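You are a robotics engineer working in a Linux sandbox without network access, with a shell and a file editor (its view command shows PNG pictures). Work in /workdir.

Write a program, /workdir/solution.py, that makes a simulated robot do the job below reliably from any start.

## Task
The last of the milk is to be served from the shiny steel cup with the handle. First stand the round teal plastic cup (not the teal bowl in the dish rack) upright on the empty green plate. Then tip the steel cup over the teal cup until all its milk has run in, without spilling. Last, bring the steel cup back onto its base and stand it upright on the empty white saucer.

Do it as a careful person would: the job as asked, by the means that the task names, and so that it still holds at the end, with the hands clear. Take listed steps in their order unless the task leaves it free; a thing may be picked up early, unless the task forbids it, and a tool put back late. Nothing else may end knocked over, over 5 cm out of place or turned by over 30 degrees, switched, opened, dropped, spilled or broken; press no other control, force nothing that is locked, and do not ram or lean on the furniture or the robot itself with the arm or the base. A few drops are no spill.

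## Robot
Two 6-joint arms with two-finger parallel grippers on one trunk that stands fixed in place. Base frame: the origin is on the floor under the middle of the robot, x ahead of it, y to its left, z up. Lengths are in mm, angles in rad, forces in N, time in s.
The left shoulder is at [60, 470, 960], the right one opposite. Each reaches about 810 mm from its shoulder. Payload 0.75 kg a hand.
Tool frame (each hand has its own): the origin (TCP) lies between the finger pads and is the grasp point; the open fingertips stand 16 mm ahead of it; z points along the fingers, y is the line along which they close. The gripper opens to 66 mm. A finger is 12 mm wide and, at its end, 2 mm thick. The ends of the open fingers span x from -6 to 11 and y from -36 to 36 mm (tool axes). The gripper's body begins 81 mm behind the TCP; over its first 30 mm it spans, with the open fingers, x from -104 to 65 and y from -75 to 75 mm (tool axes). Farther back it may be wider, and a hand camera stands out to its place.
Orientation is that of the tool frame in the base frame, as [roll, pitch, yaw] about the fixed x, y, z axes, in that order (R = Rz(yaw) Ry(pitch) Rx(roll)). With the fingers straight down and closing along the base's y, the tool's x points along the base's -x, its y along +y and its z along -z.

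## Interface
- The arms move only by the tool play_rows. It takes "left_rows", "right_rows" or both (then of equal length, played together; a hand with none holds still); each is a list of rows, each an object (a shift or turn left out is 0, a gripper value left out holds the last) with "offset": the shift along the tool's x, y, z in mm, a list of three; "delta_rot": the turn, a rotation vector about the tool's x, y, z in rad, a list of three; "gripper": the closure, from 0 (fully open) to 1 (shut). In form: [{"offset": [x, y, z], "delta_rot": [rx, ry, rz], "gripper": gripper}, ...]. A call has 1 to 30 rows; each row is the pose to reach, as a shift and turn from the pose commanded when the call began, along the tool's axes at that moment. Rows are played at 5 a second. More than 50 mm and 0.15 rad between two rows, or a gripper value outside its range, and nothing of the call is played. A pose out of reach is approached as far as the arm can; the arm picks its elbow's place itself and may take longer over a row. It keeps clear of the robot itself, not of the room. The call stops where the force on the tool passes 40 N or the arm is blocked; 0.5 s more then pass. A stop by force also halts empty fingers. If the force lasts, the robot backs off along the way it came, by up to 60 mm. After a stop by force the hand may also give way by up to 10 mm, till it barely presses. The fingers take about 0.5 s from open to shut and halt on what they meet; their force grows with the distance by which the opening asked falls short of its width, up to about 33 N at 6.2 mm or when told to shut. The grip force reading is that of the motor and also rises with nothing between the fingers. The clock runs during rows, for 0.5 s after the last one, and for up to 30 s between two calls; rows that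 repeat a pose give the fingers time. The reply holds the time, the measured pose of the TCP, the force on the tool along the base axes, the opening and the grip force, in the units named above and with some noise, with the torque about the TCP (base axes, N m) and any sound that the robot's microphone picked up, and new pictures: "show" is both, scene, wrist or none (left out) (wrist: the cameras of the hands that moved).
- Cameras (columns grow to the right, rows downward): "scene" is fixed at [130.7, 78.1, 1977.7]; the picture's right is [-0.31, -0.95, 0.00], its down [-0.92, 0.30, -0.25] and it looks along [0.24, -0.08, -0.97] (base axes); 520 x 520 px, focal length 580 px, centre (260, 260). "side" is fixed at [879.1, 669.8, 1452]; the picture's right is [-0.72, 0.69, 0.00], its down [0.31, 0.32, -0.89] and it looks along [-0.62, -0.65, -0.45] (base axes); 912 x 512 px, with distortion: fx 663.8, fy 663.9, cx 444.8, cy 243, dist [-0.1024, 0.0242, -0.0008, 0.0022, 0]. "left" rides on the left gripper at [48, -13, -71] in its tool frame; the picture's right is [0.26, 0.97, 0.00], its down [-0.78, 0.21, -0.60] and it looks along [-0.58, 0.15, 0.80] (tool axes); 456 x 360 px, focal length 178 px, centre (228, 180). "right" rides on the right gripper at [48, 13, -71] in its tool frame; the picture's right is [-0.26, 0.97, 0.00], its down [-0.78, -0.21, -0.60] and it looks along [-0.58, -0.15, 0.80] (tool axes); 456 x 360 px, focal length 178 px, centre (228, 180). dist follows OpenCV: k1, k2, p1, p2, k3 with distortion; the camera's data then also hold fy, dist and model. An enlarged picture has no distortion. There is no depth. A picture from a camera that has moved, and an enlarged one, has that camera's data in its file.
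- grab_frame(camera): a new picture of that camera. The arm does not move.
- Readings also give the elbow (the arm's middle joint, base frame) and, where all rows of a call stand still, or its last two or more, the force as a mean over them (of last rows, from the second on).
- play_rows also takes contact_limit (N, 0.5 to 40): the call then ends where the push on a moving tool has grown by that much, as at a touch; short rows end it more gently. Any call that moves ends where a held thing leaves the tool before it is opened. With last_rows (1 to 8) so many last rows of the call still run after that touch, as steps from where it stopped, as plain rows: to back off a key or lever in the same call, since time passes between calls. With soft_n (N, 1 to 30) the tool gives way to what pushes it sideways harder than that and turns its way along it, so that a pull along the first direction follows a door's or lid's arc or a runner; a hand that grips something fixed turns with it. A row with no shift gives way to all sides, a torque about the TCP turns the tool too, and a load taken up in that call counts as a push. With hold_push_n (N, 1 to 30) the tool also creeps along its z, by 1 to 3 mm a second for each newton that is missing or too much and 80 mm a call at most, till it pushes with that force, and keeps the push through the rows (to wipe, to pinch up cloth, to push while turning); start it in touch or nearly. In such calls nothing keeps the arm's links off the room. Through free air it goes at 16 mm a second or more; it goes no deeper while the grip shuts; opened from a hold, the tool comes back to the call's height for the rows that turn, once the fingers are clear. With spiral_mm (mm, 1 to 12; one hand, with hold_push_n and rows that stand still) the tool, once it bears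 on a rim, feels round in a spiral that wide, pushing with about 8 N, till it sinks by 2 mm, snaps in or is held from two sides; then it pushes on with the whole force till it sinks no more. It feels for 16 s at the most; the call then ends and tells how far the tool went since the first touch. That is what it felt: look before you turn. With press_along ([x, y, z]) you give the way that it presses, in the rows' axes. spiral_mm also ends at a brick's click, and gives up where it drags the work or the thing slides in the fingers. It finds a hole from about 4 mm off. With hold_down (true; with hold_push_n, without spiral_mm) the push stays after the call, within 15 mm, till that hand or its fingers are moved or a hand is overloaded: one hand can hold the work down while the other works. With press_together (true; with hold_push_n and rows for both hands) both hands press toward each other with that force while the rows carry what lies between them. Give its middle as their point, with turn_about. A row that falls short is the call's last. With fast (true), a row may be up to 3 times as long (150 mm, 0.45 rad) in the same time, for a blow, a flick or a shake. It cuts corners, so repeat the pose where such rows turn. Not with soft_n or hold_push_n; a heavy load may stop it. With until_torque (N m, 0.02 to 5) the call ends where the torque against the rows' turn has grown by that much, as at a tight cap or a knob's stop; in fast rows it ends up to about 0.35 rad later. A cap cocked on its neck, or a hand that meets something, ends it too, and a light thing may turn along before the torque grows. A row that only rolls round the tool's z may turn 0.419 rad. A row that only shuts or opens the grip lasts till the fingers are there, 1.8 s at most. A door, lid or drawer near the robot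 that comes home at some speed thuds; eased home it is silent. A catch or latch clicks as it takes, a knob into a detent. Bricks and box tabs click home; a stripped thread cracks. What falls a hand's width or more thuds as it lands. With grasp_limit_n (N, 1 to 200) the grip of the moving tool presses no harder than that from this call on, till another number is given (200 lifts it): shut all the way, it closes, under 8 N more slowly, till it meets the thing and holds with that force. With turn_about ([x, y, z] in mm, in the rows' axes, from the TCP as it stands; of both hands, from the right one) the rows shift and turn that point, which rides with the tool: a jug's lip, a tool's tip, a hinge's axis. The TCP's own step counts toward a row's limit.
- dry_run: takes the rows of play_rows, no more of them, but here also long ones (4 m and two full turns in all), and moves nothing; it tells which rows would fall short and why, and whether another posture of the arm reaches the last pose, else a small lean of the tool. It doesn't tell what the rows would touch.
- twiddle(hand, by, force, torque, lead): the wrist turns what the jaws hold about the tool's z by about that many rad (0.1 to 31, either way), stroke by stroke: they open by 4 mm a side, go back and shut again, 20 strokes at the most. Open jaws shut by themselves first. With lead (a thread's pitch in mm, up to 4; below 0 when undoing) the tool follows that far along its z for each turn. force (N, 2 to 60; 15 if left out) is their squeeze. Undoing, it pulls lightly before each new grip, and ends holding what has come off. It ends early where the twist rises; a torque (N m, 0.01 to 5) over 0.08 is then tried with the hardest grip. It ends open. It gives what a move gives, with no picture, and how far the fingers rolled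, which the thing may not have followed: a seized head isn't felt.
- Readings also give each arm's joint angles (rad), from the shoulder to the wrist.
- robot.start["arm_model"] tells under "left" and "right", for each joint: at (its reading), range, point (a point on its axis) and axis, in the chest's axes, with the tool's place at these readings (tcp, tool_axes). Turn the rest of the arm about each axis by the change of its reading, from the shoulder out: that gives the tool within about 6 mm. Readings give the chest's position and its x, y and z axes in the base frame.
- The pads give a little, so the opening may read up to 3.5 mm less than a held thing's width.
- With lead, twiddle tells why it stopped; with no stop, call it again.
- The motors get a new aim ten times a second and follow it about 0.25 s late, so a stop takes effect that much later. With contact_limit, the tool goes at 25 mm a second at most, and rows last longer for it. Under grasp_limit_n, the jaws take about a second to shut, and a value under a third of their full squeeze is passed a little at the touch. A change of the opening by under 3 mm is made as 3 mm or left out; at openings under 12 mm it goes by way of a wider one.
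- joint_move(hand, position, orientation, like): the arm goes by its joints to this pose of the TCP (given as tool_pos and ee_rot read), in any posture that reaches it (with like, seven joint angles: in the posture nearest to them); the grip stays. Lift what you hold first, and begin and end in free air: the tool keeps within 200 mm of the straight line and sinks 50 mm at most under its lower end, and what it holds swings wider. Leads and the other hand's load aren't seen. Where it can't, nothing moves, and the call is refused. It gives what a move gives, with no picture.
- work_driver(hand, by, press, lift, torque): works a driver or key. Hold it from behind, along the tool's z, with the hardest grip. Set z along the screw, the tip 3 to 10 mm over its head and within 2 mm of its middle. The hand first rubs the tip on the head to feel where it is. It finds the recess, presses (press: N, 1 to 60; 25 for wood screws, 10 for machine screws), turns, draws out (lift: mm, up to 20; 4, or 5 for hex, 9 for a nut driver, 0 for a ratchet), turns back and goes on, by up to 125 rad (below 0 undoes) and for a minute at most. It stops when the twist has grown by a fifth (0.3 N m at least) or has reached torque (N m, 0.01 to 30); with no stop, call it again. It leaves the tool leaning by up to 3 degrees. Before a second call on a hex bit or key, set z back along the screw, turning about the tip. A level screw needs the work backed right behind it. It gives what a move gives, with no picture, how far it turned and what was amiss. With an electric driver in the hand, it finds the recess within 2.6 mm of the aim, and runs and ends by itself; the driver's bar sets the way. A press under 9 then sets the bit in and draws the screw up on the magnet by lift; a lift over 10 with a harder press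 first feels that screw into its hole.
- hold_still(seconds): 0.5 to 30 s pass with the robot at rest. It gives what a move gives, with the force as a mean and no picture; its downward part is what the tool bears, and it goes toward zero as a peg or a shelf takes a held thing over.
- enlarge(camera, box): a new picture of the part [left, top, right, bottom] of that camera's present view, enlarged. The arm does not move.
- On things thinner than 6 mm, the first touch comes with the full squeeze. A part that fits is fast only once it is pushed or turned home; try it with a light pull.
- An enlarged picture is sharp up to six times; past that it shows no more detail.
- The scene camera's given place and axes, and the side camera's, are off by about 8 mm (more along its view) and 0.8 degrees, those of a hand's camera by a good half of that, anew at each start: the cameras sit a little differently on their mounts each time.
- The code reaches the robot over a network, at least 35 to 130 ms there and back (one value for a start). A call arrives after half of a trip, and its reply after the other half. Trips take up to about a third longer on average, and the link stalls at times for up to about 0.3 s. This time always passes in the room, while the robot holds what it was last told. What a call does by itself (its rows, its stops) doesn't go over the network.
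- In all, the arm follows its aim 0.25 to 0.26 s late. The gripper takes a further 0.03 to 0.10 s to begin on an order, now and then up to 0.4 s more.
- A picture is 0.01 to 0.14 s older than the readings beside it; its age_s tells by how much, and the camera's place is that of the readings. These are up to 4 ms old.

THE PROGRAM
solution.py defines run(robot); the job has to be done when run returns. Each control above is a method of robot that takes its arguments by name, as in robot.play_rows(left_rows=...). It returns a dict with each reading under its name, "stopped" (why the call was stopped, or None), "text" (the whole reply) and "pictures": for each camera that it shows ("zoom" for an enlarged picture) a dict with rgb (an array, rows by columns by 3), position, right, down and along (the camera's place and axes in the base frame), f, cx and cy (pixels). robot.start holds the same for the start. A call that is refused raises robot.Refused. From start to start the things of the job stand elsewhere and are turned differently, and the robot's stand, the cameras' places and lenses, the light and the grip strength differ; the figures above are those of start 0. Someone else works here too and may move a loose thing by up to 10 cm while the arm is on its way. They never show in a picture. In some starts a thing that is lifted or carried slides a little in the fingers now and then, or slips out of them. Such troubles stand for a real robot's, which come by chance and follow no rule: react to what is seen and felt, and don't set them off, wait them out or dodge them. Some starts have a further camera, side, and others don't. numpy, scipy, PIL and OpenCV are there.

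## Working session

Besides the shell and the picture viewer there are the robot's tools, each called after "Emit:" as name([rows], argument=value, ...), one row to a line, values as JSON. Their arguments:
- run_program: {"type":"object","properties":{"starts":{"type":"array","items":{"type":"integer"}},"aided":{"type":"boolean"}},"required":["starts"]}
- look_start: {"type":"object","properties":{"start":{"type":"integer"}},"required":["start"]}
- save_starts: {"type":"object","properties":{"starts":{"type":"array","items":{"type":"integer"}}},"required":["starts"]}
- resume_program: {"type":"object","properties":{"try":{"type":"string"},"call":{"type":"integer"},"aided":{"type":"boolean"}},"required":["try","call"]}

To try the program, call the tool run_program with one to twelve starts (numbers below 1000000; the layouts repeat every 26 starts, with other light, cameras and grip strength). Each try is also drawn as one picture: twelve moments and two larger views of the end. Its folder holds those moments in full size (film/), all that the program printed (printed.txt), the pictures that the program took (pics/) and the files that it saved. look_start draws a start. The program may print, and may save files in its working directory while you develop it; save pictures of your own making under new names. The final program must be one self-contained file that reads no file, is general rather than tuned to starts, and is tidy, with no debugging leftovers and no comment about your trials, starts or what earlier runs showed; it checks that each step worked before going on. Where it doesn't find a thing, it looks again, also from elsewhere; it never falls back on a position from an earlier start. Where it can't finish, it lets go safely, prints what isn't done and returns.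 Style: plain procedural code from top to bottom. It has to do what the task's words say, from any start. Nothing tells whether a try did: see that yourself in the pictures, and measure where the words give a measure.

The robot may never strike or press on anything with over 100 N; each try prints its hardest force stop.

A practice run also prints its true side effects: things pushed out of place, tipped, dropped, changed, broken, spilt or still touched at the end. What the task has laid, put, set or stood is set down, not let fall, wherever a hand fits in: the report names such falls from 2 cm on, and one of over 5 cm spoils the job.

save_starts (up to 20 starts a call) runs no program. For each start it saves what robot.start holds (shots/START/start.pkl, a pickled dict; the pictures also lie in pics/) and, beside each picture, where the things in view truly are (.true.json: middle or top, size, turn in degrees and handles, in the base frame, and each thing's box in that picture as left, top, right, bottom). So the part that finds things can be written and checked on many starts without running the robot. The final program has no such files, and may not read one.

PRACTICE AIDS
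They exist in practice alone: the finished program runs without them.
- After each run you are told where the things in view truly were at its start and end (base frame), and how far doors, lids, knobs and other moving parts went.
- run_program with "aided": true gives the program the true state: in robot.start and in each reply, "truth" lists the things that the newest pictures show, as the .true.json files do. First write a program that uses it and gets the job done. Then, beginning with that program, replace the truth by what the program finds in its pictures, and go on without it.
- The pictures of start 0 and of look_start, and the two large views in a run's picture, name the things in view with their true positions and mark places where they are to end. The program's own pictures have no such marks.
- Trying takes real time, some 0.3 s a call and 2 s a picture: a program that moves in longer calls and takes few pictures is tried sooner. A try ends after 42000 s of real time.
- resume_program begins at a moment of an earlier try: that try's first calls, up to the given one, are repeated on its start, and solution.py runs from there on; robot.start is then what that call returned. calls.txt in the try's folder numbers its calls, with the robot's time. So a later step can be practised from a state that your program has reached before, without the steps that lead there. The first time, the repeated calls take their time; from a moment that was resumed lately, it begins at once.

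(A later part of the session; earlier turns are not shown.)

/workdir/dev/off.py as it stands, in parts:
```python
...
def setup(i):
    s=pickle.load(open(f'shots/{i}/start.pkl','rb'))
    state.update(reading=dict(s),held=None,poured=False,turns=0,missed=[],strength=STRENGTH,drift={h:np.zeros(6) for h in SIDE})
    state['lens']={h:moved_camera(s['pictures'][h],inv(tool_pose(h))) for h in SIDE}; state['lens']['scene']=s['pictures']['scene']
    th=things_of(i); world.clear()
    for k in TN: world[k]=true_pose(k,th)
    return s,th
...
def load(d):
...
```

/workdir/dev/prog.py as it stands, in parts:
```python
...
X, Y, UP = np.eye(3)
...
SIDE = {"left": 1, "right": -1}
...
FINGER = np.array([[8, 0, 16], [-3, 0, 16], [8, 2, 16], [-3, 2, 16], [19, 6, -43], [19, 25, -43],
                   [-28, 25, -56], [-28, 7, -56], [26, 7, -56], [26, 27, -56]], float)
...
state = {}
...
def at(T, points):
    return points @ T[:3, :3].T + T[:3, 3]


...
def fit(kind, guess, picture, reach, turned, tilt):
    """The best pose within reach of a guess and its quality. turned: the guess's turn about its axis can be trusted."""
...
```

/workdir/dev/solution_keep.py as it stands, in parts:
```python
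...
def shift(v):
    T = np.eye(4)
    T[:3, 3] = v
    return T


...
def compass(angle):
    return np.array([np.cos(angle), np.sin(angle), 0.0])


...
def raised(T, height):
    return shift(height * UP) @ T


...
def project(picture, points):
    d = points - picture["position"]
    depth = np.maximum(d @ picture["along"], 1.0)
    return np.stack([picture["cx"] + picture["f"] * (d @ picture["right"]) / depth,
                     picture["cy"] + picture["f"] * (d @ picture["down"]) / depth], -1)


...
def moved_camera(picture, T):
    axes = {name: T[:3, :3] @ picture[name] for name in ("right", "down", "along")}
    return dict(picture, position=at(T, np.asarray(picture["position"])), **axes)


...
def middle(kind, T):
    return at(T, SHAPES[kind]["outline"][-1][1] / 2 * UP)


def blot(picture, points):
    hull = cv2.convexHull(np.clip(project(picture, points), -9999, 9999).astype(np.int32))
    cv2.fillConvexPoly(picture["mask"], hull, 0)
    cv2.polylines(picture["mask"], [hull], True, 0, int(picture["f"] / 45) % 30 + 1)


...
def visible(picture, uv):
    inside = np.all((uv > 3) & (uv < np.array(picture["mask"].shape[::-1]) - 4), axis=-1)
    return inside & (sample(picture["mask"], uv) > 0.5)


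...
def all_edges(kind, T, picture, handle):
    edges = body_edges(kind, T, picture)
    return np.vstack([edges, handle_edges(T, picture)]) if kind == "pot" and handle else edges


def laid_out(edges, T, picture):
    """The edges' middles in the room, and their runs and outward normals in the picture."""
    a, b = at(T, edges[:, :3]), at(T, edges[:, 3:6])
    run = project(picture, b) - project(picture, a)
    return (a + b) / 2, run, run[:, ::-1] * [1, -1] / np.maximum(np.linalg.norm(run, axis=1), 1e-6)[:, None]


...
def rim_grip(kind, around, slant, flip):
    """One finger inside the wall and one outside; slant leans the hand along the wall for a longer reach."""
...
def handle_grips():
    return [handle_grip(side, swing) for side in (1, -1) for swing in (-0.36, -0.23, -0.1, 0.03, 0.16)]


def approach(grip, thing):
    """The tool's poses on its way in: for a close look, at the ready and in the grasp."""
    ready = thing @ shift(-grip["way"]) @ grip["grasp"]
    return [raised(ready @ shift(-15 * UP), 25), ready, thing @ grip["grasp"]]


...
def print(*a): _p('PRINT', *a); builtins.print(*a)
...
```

```bash
cd /workdir; cp dev/solution_keep.py solution.py; for f in runs/02[0-8]_start*/out.txt; do awk -v f=$f '/take (left|right) cup/{g=1; t=$0; sub(/.*take/,"",t)} /take .* pot/{g=0} g&&/peek taken/{p=$0; sub(/.*foot/,"",p); sub(/\|.*/,"",p)} g&&/-> opening/{o=$0; sub(/.*opening/,"",o); n=0} g&&/peek carried/{c=$0; sub(/.*foot/,"",c); sub(/\|.*/,"",c)} g&&/peek letgo/{l=$0; sub(/.*foot/,"",l); sub(/\|.*/,"",l); print substr(f,6,12), t, "| o", o, "|",p,"|", c,"|",l}' $f; done | cut -c1-220; cut -c1-200 runs/028_start2/out.txt | awk '/take right cup/{f=1} f' | head -60 | grep -v "still_there\|guide $"
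```

```text
024_start0/o  right cup side=0 q=[ 24.7  12.4  97.8 -12.   54.5   0.6] | o  4.1 level -3.3 grasp off [1.4 0.9 2.8] |  900.0 yaw 109 tilt 1  |  943.0 yaw 149 tilt 1  |  903.0 yaw 147 tilt 10 
024_start11/  right cup side=0 q=[ 28.4  31.4  67.9 -12.9  66.9   6.7] | o  3.2 level 2.9 grasp off [ 0.9 -1.3  2.5] |  900.0 yaw 25 tilt 0  |  930.0 yaw 59 tilt 6  |  903.0 yaw 58 tilt 11 
024_start12/  right cup side=0 q=[ 36.5  36.4  62.9  -1.   48.9 -19.6] | o  4.8 level -4.2 grasp off [ 1.9 -0.5  2.3] |  900.0 yaw -153 tilt 0  |  950.0 yaw -132 tilt 3  |  905.0 yaw -133 tilt 7 
024_start18/  right cup side=0 q=[ 31.3  34.3  62.9  -7.1  65.5 -14.5] | o  5.2 level 2.8 grasp off [ 0.2 -1.  -0.3] |  899.0 yaw -10 tilt 1  |  946.0 yaw 18 tilt 3  |  905.0 yaw 18 tilt 6 
024_start2/o  right cup side=0 q=[ 31.2  41.2  58.   27.2  47.  -60.1] | o  6.4 level 0.2 grasp off [ 2.  -0.9  1.6] |  898.0 yaw 18 tilt 4  |  948.0 yaw 25 tilt 8  |  906.0 yaw 25 tilt 4 
024_start3/o  right cup side=0 q=[ 17.7  35.4  61.    3.3  65.3 -47.5] | o  4.1 level -0.7 grasp off [1.1 0.6 2.9] |  899.0 yaw -122 tilt 4  |  945.0 yaw -119 tilt 4  |  908.0 yaw -120 tilt 2 
028_start11/  right cup side=0 q=[ 28.2  30.2  70.  -12.4  65.5   4.3] | o  3.2 level 3.7 grasp off [-1.  0.  1.] |  900.0 yaw 27 tilt 0  |  934.0 yaw 62 tilt 6  |  906.0 yaw 61 tilt 5 
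028_start12/  right cup side=0 q=[  31.8   39.9   53.2   -6.6   69.5 -121.6] | o  2.9 level -1.8 grasp off [-0.8  1.4  4. ] |  900.0 yaw -165 tilt 0  |  951.0 yaw -145 tilt 1  |  907.0 yaw -145 tilt 3 
028_start19/  right cup side=0 q=[ 25.3  37.1  58.    1.9  66.4 -43.2] | o  5.5 level -3.3 grasp off [1.5 0.3 4.5] |  900.0 yaw -61 tilt 0  |  947.0 yaw -46 tilt 4  |  903.0 yaw -46 tilt 8 
028_start2/o  right cup side=0 q=[ 30.6  41.1  58.2  29.   48.3 -63.6] | o  13.1 level -2.2 grasp off [-2.6 -0.3 -8.5] |  876.0 yaw 33 tilt 34  |  897.0 yaw 84 tilt 26  |  895.0 yaw 86 tilt 27 
028_start8/o  right cup side=0 q=[ 15.2  36.8  58.5   7.5  67.6 -61.2] | o  3.1 level -2.3 grasp off [-0.5 -0.1  1.2] |  900.0 yaw 34 tilt 0  |  947.0 yaw 53 tilt 3  |  907.0 yaw 52 tilt 4 
[   8.7 c16] take right cup side=0 q=[ 30.6  41.1  58.2  29.   48.3 -63.6]
[   8.7 c16] overlook 
[  20.4 c17]      right 20 [ 552.2 -122.7 1078.3] F [-23.8 -16.5 -13.2] o 65.9 q [35.6 36.7 35.4 -1.3 81.2  1.8]
[  20.4 c18]   #4 closer_look right cup 0.83 [613.1 -99.5 899.2] yaw -13 lean [ 3.7 -3.5] moved [-10.4  -5.   -0.8] true [ 613. -105.] foot 900.0 yaw 4 tilt 0
[  23.8 c19]      right 8 [ 556.7  -88.4 1015.1] F [24.4 16.2  3. ] o 65.9 q [ 30.9  33.2  59.   26.1  55.2 -58.9]
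[  23.8 c20]   #5 closer_look right cup 0.47 [ 604.3 -124.4  877.9] yaw -14 lean [-5.5  3.6] moved [ -8.9 -24.9 -21.2] true [ 570. -146.] foot 900.0 yaw 3 tilt 0
[  25.5 c21]      right 2 [ 556.6  -89.1 1015.2] F [20.3 12.   1.5] o 30.1 q [ 30.8  33.   59.3  26.3  55.  -59.2]
[  27.3 c22]      right 6 [561.  -96.5 970.2] F [-14.2  -8.6  -0.2] o 30.1 q [ 31.1  36.6  59.5  21.9  55.3 -56.5]
[  28.4 c23]      right 2 [560.2 -95.7 965.8] F [-0.5 -0.4  4. ] o 30.1 q [ 31.1  37.   59.6  22.3  55.3 -57.1]
[  28.4 c24]   #6 closer_look right cup 0.57 [ 607.2 -133.5  894.8] yaw -14 lean [-5.3  5. ] moved [ 2.9 -9.1 16.8] true [ 570. -142.] foot 895.0 yaw 3 tilt 9
[  30.1 c25]      right 3 [ 565.7 -104.7  980.9] F [-22.8 -12.   -4.2] o 30.1 q [ 29.7  37.5  55.6  22.5  60.1 -55.9]
[  30.1 c26]   #7 closer_look right cup 0.49 [ 609.8 -111.4  884. ] yaw -15 lean [-5.7 11.4] moved [  2.6  22.1 -10.8] true [ 570. -142.] foot 900.0 yaw 1 tilt 0
[  31.9 c27]      right 3 [580.4 -82.4 975.9] F [-26.9 -17.   -6.9] o 30.1 q [ 30.4  51.6  29.4  21.5  75.8 -46.8]
[  31.9 c28]   #8 closer_look right cup 0.58 [ 599.1 -123.5  885.2] yaw -15 lean [-5.6 13.9] moved [-10.7 -12.1   1.2] true [ 570. -142.] foot 900.0 yaw 1 tilt 0
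[  33.4 c29]      right 2 [571.1 -94.1 971.9] F [25.8 16.2  2.2] o 30.1 q [ 29.3  48.5  35.8  23.5  75.6 -48.6]
[  34.5 c30]      right 2 [571.9 -94.3 981.6] F [-3.3 -1.  -8.8] o 30.1 q [ 29.2  48.5  34.3  23.7  76.5 -48.1]
[  34.5 c31]   #9 closer_look right cup 0.61 [ 591.  -129.6  889.6] yaw -15 lean [-2.8 14.1] moved [-8.1 -6.1  4.4] true [ 568. -145.] foot 900.0 yaw 2 tilt 0
[  36.5 c32]      right 5 [ 563.2 -106.2  954.1] F [28.1 15.2  1.6] o 30.1 q [ 27.9  42.2  52.1  28.3  65.8 -54.9]
[  37.9 c33]      right 3 [ 560.8 -109.   945.7] F [26.3 14.3  1.3] o 30.1 q [ 27.7  41.4  55.2  29.   63.7 -56.3]
[  39.9 c34]      right 2 [ 561.9 -111.5  953.7] F [12.4  5.6  0.5] o 13.1 q [ 27.4  40.7  55.1  29.1  64.  -56.6]
[  39.9 c35]   #10 peek taken true [ 595. -146.] foot 876.0 yaw 33 tilt 34 | held [ 605.9 -126.6  897.8] yaw 1 lean [-0.  0.]
[  39.9 c36]   -> opening 13.1 level -2.2 grasp off [-2.6 -0.3 -8.5]
[  39.9 c36] stand_on plate
[  39.9 c36] carry [ 445.4 -147.4  949.8] yaw 8 lean [0. 0.]
[  42.5 c37]      right 8 [ 562.8 -112.3 1000.5] F [-18.5 -10.8  -8.1] o 3.5 q [ 27.3  40.5  46.5  27.3  71.8 -51.7]
[  45.8 c38]      right 13 [ 399.1 -137.1  999. ] F [16.5  9.1  0.7] o 2.9 q [ 33.8   9.7  96.   32.1  56.3 -63.7]
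[  46.8 c39]      right 2 [ 397.8 -137.9 1005.6] F [ 0.3  2.4 -9.3] o 2.9 q [ 33.7   9.1  95.5  31.8  57.2 -62.8]
[  46.8 c40]   #12 peek carried true [ 434. -145.] foot 897.0 yaw 84 tilt 26 | held [ 443.2 -147.2  949.6] yaw 8 lean [-0.1  0.2]
[  46.8 c40]   -> [ 443.2 -147.2  949.6] yaw 8 lean [-0.1  0.2] opening 2.9
[  46.8 c40] post_watch 
[  51.9 c41]      left 21 [ 455.4   10.3 1067.4] F [-20.5  14.4  -6.4] o 65.9 q [ 35.9  39.4  42.2  45.5  79.4 -68.2]
[  51.9 c41]   -> left [ 455.4   10.3 1067.4] q=[-35.9  39.3  42.3 -45.6  79.4  68.2]
[  51.9 c42]   #13 guide left cup 0.52 [ 444.5 -144.3  926.1] yaw 55 lean [-1.9  2. ] moved [  0.2   2.8 -28.4] true [ 435. -145.] foot 900.0 yaw 84 tilt 26
[  51.9 c43]   #14 guide left plate 0.96 [ 444.  -167.7  894.5] yaw -1 lean [-0.1 -2.7] moved [ -1.4 -20.2  -5.5] true [ 434. -158.] foot 900.0 yaw 86 tilt 0
[  51.9 c43]   -> place [ 436.7 -180.   913.3] held [ 439.5 -148.9  949. ] yaw 8 lean [-1.8  4.7]
[  55.6 c44]      right 7 [ 392.3 -170.9  995.4] F [14.2  8.9  1.2] o 2.9 q [ 30.3   3.4 106.1  36.   50.6 -72.6]
[  55.6 c45]   #15 guide left cup 0.56 [ 450.5 -168.4  932.3] yaw -50 lean [-6.2 -7.6] moved [ 7.1 -0.6 12. ] true [ 431. -175.] foot 894.0 yaw 83 tilt 22
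[  55.6 c46]   -> place [ 433.7 -188.9  905.7] held [ 442.4 -185.9  944.9] yaw 8 lean [-6.2 -4.9]
[  58.0 c47]      right 5 [ 388.2 -178.8  991.8] F [-0.2  1.2  6.6] o 2.9 q [ 26.1   3.4 109.7  47.4  52.6 -81.9]
[  59.1 c48]      right 2 [ 386.6 -179.9  984.9] F [-12.5  -6.1  -1.2] o 3.2 q [ 26.1   4.2 109.7  46.8  53.1 -81.1]
[  59.1 c49]   #17 guide left cup 0.85 [ 436.7 -191.4  908.6] yaw 11 lean [-8.4 -1.4] moved [ -4.3 -23.1  -8.9] true [ 428. -177.] foot 905.0 yaw 81 tilt 7
[  59.1 c50]   -> place [ 436.7 -180.6  912. ] held [ 430.9 -197.3  929.9] yaw 8 lean [-8.3  1.3]
[  61.6 c51]      right 5 [ 391.9 -171.8  991.3] F [2.2 1.  5.8] o 2.9 q [ 24.3   4.8 111.9  58.9  52.2 -92.1]
[  61.6 c52]   #19 guide left cup 0.78 [ 433.3 -175.   906.7] yaw 9 lean [-1.2  6.4] moved [-10.4  -6.8 -11.2] true [ 428. -159.] foot 905.0 yaw 84 tilt 9
[  61.6 c53]   -> place [ 437.3 -182.5  912.4] held [ 428.1 -182.4  929.1] yaw 8 lean [-1.1  9.1]
[  64.1 c54]      right 5 [ 391.4 -173.3  990.6] F [14.   5.7 -3.2] o 2.9 q [  25.     2.3  116.5   63.9   45.8 -103.1]
[  64.9 c55]      right 1 [ 391.9 -173.3  992.2] F [13.   4.7 -3. ] o 2.9 q [  25.     2.   116.6   64.1   45.6 -103.1]
[  64.9 c56]   #21 guide left cup 0.72 [ 442.4 -157.4  921.2] yaw -47 lean [4.5 0.7] moved [-0.4 10.4  3. ] true [ 434. -158.] foot 916.0 yaw 85 tilt 3
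[  64.9 c57]   -> place [ 434.  -191.6  904.7] held [ 434.1 -178.   933.2] yaw 8 lean [4.6 3.4]
[  67.3 c58]      right 4 [ 388.7 -183.   987.1] F [14.9  5.6 -2.5] o 2.9 q [  25.8   -0.1  118.6   59.6   42.  -102.2]
[  67.3 c58] put_down [ 434.  -191.6  914.7] yaw 8 lean [0. 0.]
```

```bash
cd /workdir; cat dev/off.py; cat dev/t28.py; ls runs
```

```text
import sys,json,pickle,time
sys.path.insert(0,'dev')
import numpy as np
import prog as P
from prog import *
TN={'cup':'plastic cup','plate':'bread plate','saucer':'saucer','pot':'milk pot'}
def true_pose(kind,things):
    t=[t for t in things if t['name']==TN[kind]]
    if not t: return None
    t=t[0]
    if kind=='pot':
        a=np.radians(t['yaw']+180); c=np.array(t['centre'])-18*compass(a)
    else: a=np.radians(t['yaw']); c=np.array(t['centre'],float)
    c[2]=t['foot_top_z'][0]
    return upright(c,a)
def things_of(i):
    out={}
    import glob
    for f in sorted(glob.glob(f'shots/{i}/pics/*.true.json')):
        for t in json.load(open(f))['things']: out.setdefault(t['name'],t)
    return list(out.values())
def fake(hand,tool):
    state['reading'][hand+'_tool_pos']=tool[:3,3].copy()
    state['reading'][hand+'_ee_rot']=Rotation.from_matrix(tool[:3,:3]).as_euler('xyz')
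def setup(i):
    s=pickle.load(open(f'shots/{i}/start.pkl','rb'))
    state.update(reading=dict(s),held=None,poured=False,turns=0,missed=[],strength=STRENGTH,drift={h:np.zeros(6) for h in SIDE})
    state['lens']={h:moved_camera(s['pictures'][h],inv(tool_pose(h))) for h in SIDE}; state['lens']['scene']=s['pictures']['scene']
    th=things_of(i); world.clear()
    for k in TN: world[k]=true_pose(k,th)
    return s,th
def parked():
    for h in SIDE: fake(h,shift([300,SIDE[h]*470,1160])@pointing(0,1.2))
class Fake:
    def __init__(s,start): s.start=start
    def grab_frame(s,camera): return {'pictures':{camera:dict(s.start['pictures'][camera])}}
    def enlarge(s,camera,box):
        p=s.start['pictures'][camera]; H,W=p['rgb'].shape[:2]; l,t,r,b=box
        k=min(W/(r-l),H/(b-t),6); cx,cy=(l+r)/2,(t+b)/2
        M=np.array([[k,0,W/2-k*cx],[0,k,H/2-k*cy]])
        return {'pictures':{'zoom':dict(p,rgb=cv2.warpAffine(p['rgb'],M,(W,H),flags=cv2.INTER_CUBIC),f=p['f']*k,cx=W/2+k*(p['cx']-cx),cy=H/2+k*(p['cy']-cy))}}
def overlay(pic,kind,T,handle=True,k=1,guess=None):
    im=cv2.resize(pic['rgb'][:,:,::-1],None,fx=k,fy=k,interpolation=cv2.INTER_CUBIC)
    if 'mask' in pic:
        m=cv2.resize(pic['mask'].astype(np.float32),None,fx=k,fy=k)<0.5; im[m]=im[m]*0.6+np.array([60,0,60])
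    for TT,col in ((guess,(255,128,0)),(T,(0,0,255))):
        if TT is None: continue
        e=all_edges(kind,TT,pic,handle); U=project(pic,laid_out(e,TT,pic)[0])
        for u in ((U+0.5)*k-0.5)[::(1 if TT is T else 3)]:
            if np.all(np.abs(u)<9999): cv2.circle(im,(int(u[0]*16),int(u[1]*16)),14,col,-1,cv2.LINE_AA,4)
    return im

def load(d):
    import glob
    L=pickle.load(open(sorted(glob.glob(f'runs/{d}' if glob.glob(f'runs/{d}') else f'runs/{d}*'))[0]+'/log.pkl','rb'))
    for e in L:
        p=e['pic']
        if p['rgb'].ndim<3: p['rgb']=cv2.imdecode(p['rgb'],1); 
        if 'mask' in p: p['mask']=(cv2.imdecode(p['mask'],0) if min(p['mask'].shape+(1,)[:2-p['mask'].ndim])==1 else p['mask']).astype(np.float32)
    return L
import glob
from off import *
np.set_printoptions(precision=1,suppress=True,linewidth=200)
def tp(kind,tr):
    t=[t for t in tr if t['name']==TN[kind]]
    return t[0] if t else None
E={}
for d in sys.argv[1:]:
    L=load(d); base=None
    for i,e in enumerate(L):
        if e['kind'] is None or e['score']<0.3 or e['clock']>330: continue
        t0=time.time(); s,T=fit(e['kind'],e['guess'],e['pic'],*e['args']); dt=time.time()-t0; e['new']=T; e['pic']={k:v for k,v in e['pic'].items() if isinstance(k,str)}
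        key=(e['tag'],e['cam']=='scene',e['kind']); E.setdefault(key,[]).append((e['score'],s,np.linalg.norm(middle(e['kind'],T)-middle(e['kind'],e['T'])),dt))
        if s<e['score']-0.06: print('worse',d,i,key,'%.2f %.2f'%(e['score'],s))
    for i,e in enumerate(L[:-1]):
        n=L[i+1]
        if e['tag']=='guide' and 'new' in e and n['tag'] in('guide','still_there') and n['kind']!=e['kind'] and 'new' in n and (n['kind'],e['kind']) in (('plate','cup'),('cup','pot'),('saucer','pot')):
            if n['tag']=='guide': base=n
            t=tp(e['kind'],e['truth']); b=tp(n['kind'],n['truth'])
            if not t or not b: continue
            out=[]
            for k in ('T','new'):
                c=at(inv(standing(base[k]))@e[k],np.array([18,0,42.5]) if e['kind']=='pot' else np.array([0,0,25.5]))
                out.append(c-(np.array(t['centre'])-np.r_[b['centre'][:2],b['foot_top_z'][0]]))
            E.setdefault(('rel',e['kind'],n['kind']),[]).append(np.r_[np.linalg.norm(out[0][:2]),np.linalg.norm(out[1][:2]),out[0][2],out[1][2]])
for k,v in sorted(E.items(),key=str):
    v=np.array(v)
    print(k,len(v),np.round(v.mean(0),2).tolist(),'max',np.round(np.abs(v).max(0),1).tolist())
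003_start7
004_start10
005_start10
006_start10
007_start0
007_start12
007_start17
007_start2
007_start24
007_start9
008_start10
009_start10
010_start10
011_start10
012_start10
013_start10
014_start0
014_start10
014_start2
015_start0
015_start10
016_start17
017_start0
017_start11
017_start12
017_start18
017_start2
017_start3
018_start0
018_start11
018_start12
018_start18
018_start2
018_start3
019_start0
019_start11
019_start12
019_start18
019_start2
019_start3
020_start18
021_start18
022_start18
023_start18
024_start0
024_start11
024_start12
024_start18
024_start2
024_start3
025_start11
026_start2
027_start2
028_start11
028_start12
028_start19
028_start2
028_start8
029_start19
```

```bash
cd /workdir; cat > dev/t31.py <<'E'
import glob,os
from off import *
rng=np.random.default_rng(0)
P.coloured=lambda *a: True
out=[]
for d in sorted(glob.glob('runs/024_*')+glob.glob('runs/028_*')+glob.glob('runs/019_*')):
    n=os.path.basename(d); L=load(n); cnt={}
    for i,e in enumerate(L):
        if e['kind'] is None or e['tag'] not in('closer_look','guide','stand_on') or len(e['args'])!=3: continue
        key=(e['tag'],e['kind'],e['args']); cnt[key]=cnt.get(key,0)+1
        if cnt[key]>2 : continue
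        pic=e['pic']; k=e['kind']
        s,T=P.fit(k,e['guess'],pic,*e['args'])
        rec=dict(run=n,i=i,kind=k,tag=e['tag'],args=e['args'],s=s,T=T,guess=e['guess'],false=[])
        for _ in range(2):
            g=shift(rng.uniform(45,90)*compass(rng.uniform(0,7)))@e['guess']
            s2,T2=P.fit(k,g,pic,*e['args']); rec['false'].append((s2,T2,g))
        e['pic']={k:v for k,v in pic.items() if isinstance(k,str)}; rec['pic']=e['pic']
        out.append(rec)
pickle.dump(out,open('/tmp/tf.pkl','wb')); print(len(out))
E
OMP_NUM_THREADS=1 PYTHONPATH=$PYTHONPATH:dev timeout 570 python3 dev/t31.py
```

```text
Traceback (most recent call last):
  File "/workdir/dev/t31.py", line 7, in <module>
    n=os.path.basename(d); L=load(n); cnt={}
                             ~~~~^^^
  File "/workdir/dev/off.py", line 55, in load
    L=pickle.load(open(sorted(glob.glob(f'runs/{d}' if glob.glob(f'runs/{d}') else f'runs/{d}*'))[0]+'/log.pkl','rb'))
                  ~~~~^^^^^^^^^^^^^^^^^^^^^^^^^^^^^^^^^^^^^^^^^^^^^^^^^^^^^^^^^^^^^^^^^^^^^^^^^^^^^^^^^^^^^^^^^^^^^^^
FileNotFoundError: [Errno 2] No such file or directory: 'runs/019_start0/log.pkl'
```

```bash
cd /workdir; ls runs/*/log.pkl | tr '\n' ' '; sed -i "s#n=os.path.basename(d); L=load(n); cnt={}#n=os.path.basename(d); cnt={}\n    if not os.path.exists(d+'/log.pkl'): continue\n    L=load(n)#" dev/t31.py; OMP_NUM_THREADS=1 PYTHONPATH=$PYTHONPATH:dev timeout 570 python3 dev/t31.py
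```

```text
runs/004_start10/log.pkl runs/006_start10/log.pkl runs/007_start0/log.pkl runs/007_start12/log.pkl runs/007_start17/log.pkl runs/007_start2/log.pkl runs/007_start24/log.pkl runs/007_start9/log.pkl runs/008_start10/log.pkl runs/009_start10/log.pkl runs/010_start10/log.pkl runs/011_start10/log.pkl runs/013_start10/log.pkl runs/017_start0/log.pkl runs/017_start11/log.pkl runs/017_start12/log.pkl runs/017_start18/log.pkl runs/017_start2/log.pkl runs/017_start3/log.pkl runs/018_start0/log.pkl runs/018_start11/log.pkl runs/018_start12/log.pkl runs/018_start18/log.pkl runs/018_start2/log.pkl runs/018_start3/log.pkl runs/019_start2/log.pkl runs/020_start18/log.pkl runs/021_start18/log.pkl runs/022_start18/log.pkl runs/023_start18/log.pkl runs/024_start0/log.pkl runs/024_start11/log.pkl runs/024_start12/log.pkl runs/024_start18/log.pkl runs/024_start2/log.pkl runs/024_start3/log.pkl runs/028_start11/log.pkl runs/028_start12/log.pkl runs/028_start19/log.pkl runs/028_start2/log.pkl runs/028_start8/log.pkl 224
```

```bash
cd /workdir; cat > dev/t32.py <<'E'
from off import *
R=pickle.load(open('/tmp/tf.pkl','rb'))
G={}
for r in R:
    key=(r['tag'],r['kind'],r['args'][0])
    g=G.setdefault(key,{'t':[],'f':[]})
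    g['t'].append((round(float(r['s']),2),r['run'][2:3]+r['run'][9:],r['i']))
    for s,T,gs in r['false']:
        if np.linalg.norm(middle(r['kind'],T)-middle(r['kind'],r['T']))>10: g['f'].append(round(float(s),2))
for k,g in sorted(G.items()):
    t=sorted(g['t']); f=sorted(g['f'])
    print(k,'true n',len(t),'low',t[:4],'med',t[len(t)//2][0],'| false n',len(f),'top',f[-5:],'med',f[len(f)//2] if f else None)
E
PYTHONPATH=$PYTHONPATH:dev python3 dev/t32.py
```

```text
('closer_look', 'cup', 10) true n 12 low [(0.09, '40', 6), (0.75, '418', 6), (0.75, '42', 6), (0.77, '411', 7)] med 0.79 | false n 24 top [0.17, 0.18, 0.21, 0.36, 0.49] med 0.12
('closer_look', 'cup', 12) true n 7 low [(0.55, '82', 6), (0.57, '82', 7), (0.78, '811', 6), (0.79, '812', 6)] med 0.79 | false n 14 top [0.12, 0.12, 0.13, 0.17, 0.43] med 0.1
('closer_look', 'cup', 22) true n 13 low [(0.46, '82', 5), (0.71, '811', 5), (0.78, '411', 5), (0.78, '412', 5)] med 0.82 | false n 26 top [0.23, 0.34, 0.35, 0.44, 0.45] med 0.15
('closer_look', 'cup', 45) true n 13 low [(0.77, '88', 5), (0.78, '40', 4), (0.79, '43', 4), (0.79, '811', 4)] med 0.8 | false n 7 top [0.11, 0.14, 0.15, 0.15, 0.83] med 0.14
('closer_look', 'pot', 10) true n 14 low [(0.52, '40', 43), (0.55, '418', 23), (0.59, '418', 22), (0.6, '43', 24)] med 0.65 | false n 28 top [0.21, 0.23, 0.24, 0.25, 0.4] med 0.14
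('closer_look', 'pot', 12) true n 8 low [(0.65, '819', 28), (0.68, '811', 25), (0.71, '819', 40), (0.73, '811', 42)] med 0.75 | false n 16 top [0.27, 0.27, 0.29, 0.35, 0.37] med 0.17
('closer_look', 'pot', 22) true n 21 low [(0.63, '418', 21), (0.64, '43', 22), (0.65, '411', 22), (0.65, '412', 21)] med 0.7 | false n 40 top [0.42, 0.43, 0.6, 0.61, 0.61] med 0.24
('closer_look', 'pot', 45) true n 24 low [(0.21, '42', 70), (0.23, '42', 69), (0.26, '42', 237), (0.56, '40', 41)] med 0.67 | false n 24 top [0.29, 0.3, 0.31, 0.43, 0.45] med 0.19
('guide', 'cup', 20) true n 18 low [(0.63, '82', 15), (0.75, '42', 12), (0.75, '811', 14), (0.76, '43', 12)] med 0.78 | false n 31 top [0.44, 0.45, 0.56, 0.65, 0.77] med 0.25
('guide', 'cup', 45) true n 12 low [(0.69, '82', 13), (0.79, '88', 11), (0.81, '411', 10), (0.81, '811', 10)] med 0.82 | false n 6 top [0.33, 0.42, 0.43, 0.52, 0.53] med 0.43
('guide', 'cup', 55) true n 10 low [(0.6, '811', 31), (0.64, '812', 95), (0.81, '40', 48), (0.84, '811', 47)] med 0.85 | false n 8 top [0.32, 0.35, 0.36, 0.37, 0.4] med 0.35
('guide', 'plate', 55) true n 12 low [(0.95, '40', 20), (0.95, '43', 11), (0.95, '819', 12), (0.95, '82', 14)] med 0.96 | false n 3 top [0.04, 0.1, 0.62] med 0.1
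('guide', 'pot', 20) true n 16 low [(0.5, '43', 56), (0.64, '43', 54), (0.65, '819', 50), (0.68, '412', 53)] med 0.74 | false n 28 top [0.35, 0.35, 0.4, 0.41, 0.43] med 0.23
('guide', 'pot', 45) true n 16 low [(0.41, '819', 86), (0.52, '811', 30), (0.64, '40', 47), (0.65, '811', 46)] med 0.71 | false n 25 top [0.52, 0.54, 0.55, 0.61, 0.7] med 0.42
('guide', 'saucer', 55) true n 9 low [(0.25, '819', 87), (0.62, '40', 63), (0.71, '812', 110), (0.73, '418', 44)] med 0.74 | false n 5 top [0.15, 0.18, 0.18, 0.19, 0.62] med 0.18
('stand_on', 'cup', 25) true n 11 low [(0.76, '412', 15), (0.76, '42', 22), (0.77, '92', 22), (0.79, '811', 18)] med 0.8 | false n 17 top [0.36, 0.37, 0.44, 0.44, 0.5] med 0.19
('stand_on', 'pot', 25) true n 8 low [(0.69, '412', 74), (0.69, '418', 49), (0.69, '43', 73), (0.72, '40', 72)] med 0.74 | false n 13 top [0.37, 0.38, 0.4, 0.4, 0.4] med 0.2
```

```bash
cd /workdir; cat > dev/t33.py <<'E'
from off import *
s,th=setup(0)
def share(hand,grip,tool,opening):
    v=moved_camera(state['lens'][hand],tool); pic=dict(v,mask=np.ones((360,456),np.float32))
    for sg in (-1,1): blot(pic,at(tool,(FINGER+opening/2*Y)*[1,sg,1]))
    e=all_edges(grip['kind'],np.eye(4),pic,True); return visible(pic,project(pic,laid_out(e,np.eye(4),pic)[0])).mean()
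for kind in ('pot','cup'):
  for sl in (0,15,30,40,50,58,-15,-30,-50):
    for flip in (1,-1):
        g=rim_grip(kind,np.pi/2,np.radians(sl),flip)
        if g['grasp'][2,0]>=0.3: continue
        a=approach(g,np.eye(4)); alt=raised(a[1]@shift(-35*UP),5)
        print(kind,sl,flip,'xz %.2f'%g['grasp'][2,0],[ (round(share(h,g,a[0],66),2),round(share(h,g,alt,66),2),round(share(h,g,a[1],30),2)) for h in SIDE])
for g in handle_grips()[::2]:
    a=approach(g,np.eye(4)); alt=raised(a[1]@shift(-35*UP),5)
    print(g['side'],[ (round(share(h,g,a[0],66),2),round(share(h,g,alt,66),2),round(share(h,g,a[1],22),2),round(share(h,g,a[2],9),2)) for h in SIDE])
E
PYTHONPATH=$PYTHONPATH:dev python3 dev/t33.py | sed 's/np.float64//g'
```

```text
pot 0 1 xz 0.00 [((0.94), (0.95), (0.7)), ((0.98), (1.0), (0.82))]
pot 0 -1 xz -0.00 [((0.98), (1.0), (0.85)), ((0.88), (0.89), (0.75))]
pot 15 1 xz 0.25 [((0.87), (0.89), (0.63)), ((0.9), (0.95), (0.8))]
pot 15 -1 xz -0.25 [((0.94), (0.97), (0.81)), ((0.75), (0.82), (0.65))]
pot 30 -1 xz -0.48 [((0.77), (0.84), (0.73)), ((0.63), (0.68), (0.61))]
pot 40 -1 xz -0.62 [((0.66), (0.74), (0.71)), ((0.47), (0.62), (0.6))]
pot 50 -1 xz -0.74 [((0.57), (0.66), (0.61)), ((0.33), (0.57), (0.54))]
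pot 58 -1 xz -0.82 [((0.33), (0.57), (0.49)), ((0.21), (0.51), (0.46))]
pot -15 1 xz -0.25 [((0.92), (0.98), (0.72)), ((1.0), (1.0), (0.81))]
pot -15 -1 xz 0.25 [((0.9), (0.95), (0.81)), ((0.87), (0.89), (0.8))]
pot -30 1 xz -0.48 [((0.79), (0.84), (0.69)), ((0.89), (0.94), (0.79))]
pot -50 1 xz -0.74 [((0.46), (0.7), (0.66)), ((0.72), (0.76), (0.73))]
cup 0 1 xz -0.00 [((0.91), (0.9), (0.83)), ((0.96), (0.94), (0.83))]
cup 0 -1 xz 0.00 [((0.96), (0.94), (0.83)), ((0.91), (0.9), (0.83))]
cup 15 1 xz 0.25 [((0.84), (0.85), (0.77)), ((0.89), (0.89), (0.79))]
cup 15 -1 xz -0.25 [((1.0), (1.0), (0.89)), ((0.76), (0.8), (0.62))]
cup 30 -1 xz -0.49 [((0.84), (1.0), (0.92)), ((0.53), (0.63), (0.52))]
cup 40 -1 xz -0.63 [((0.64), (0.86), (0.71)), ((0.4), (0.53), (0.43))]
cup 50 -1 xz -0.75 [((0.46), (0.76), (0.5)), ((0.26), (0.42), (0.29))]
cup 58 -1 xz -0.83 [((0.26), (0.52), (0.28)), ((0.12), (0.31), (0.12))]
cup -15 1 xz -0.25 [((0.77), (0.83), (0.64)), ((1.0), (1.0), (0.88))]
cup -15 -1 xz 0.25 [((0.89), (0.89), (0.79)), ((0.84), (0.84), (0.77))]
cup -30 1 xz -0.49 [((0.56), (0.64), (0.54)), ((0.8), (1.0), (0.88))]
cup -50 1 xz -0.75 [((0.27), (0.43), (0.31)), ((0.46), (0.76), (0.48))]
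1 [((0.78), (0.86), (0.71), (0.38)), ((1.0), (0.96), (0.76), (0.63))]
1 [((0.82), (0.77), (0.64), (0.3)), ((0.89), (0.96), (0.79), (0.45))]
1 [((0.78), (0.71), (0.48), (0.25)), ((0.81), (0.97), (0.79), (0.36))]
-1 [((1.0), (0.97), (0.77), (0.52)), ((0.84), (0.8), (0.65), (0.3))]
-1 [((0.85), (0.97), (0.8), (0.41)), ((0.79), (0.73), (0.54), (0.24))]
```

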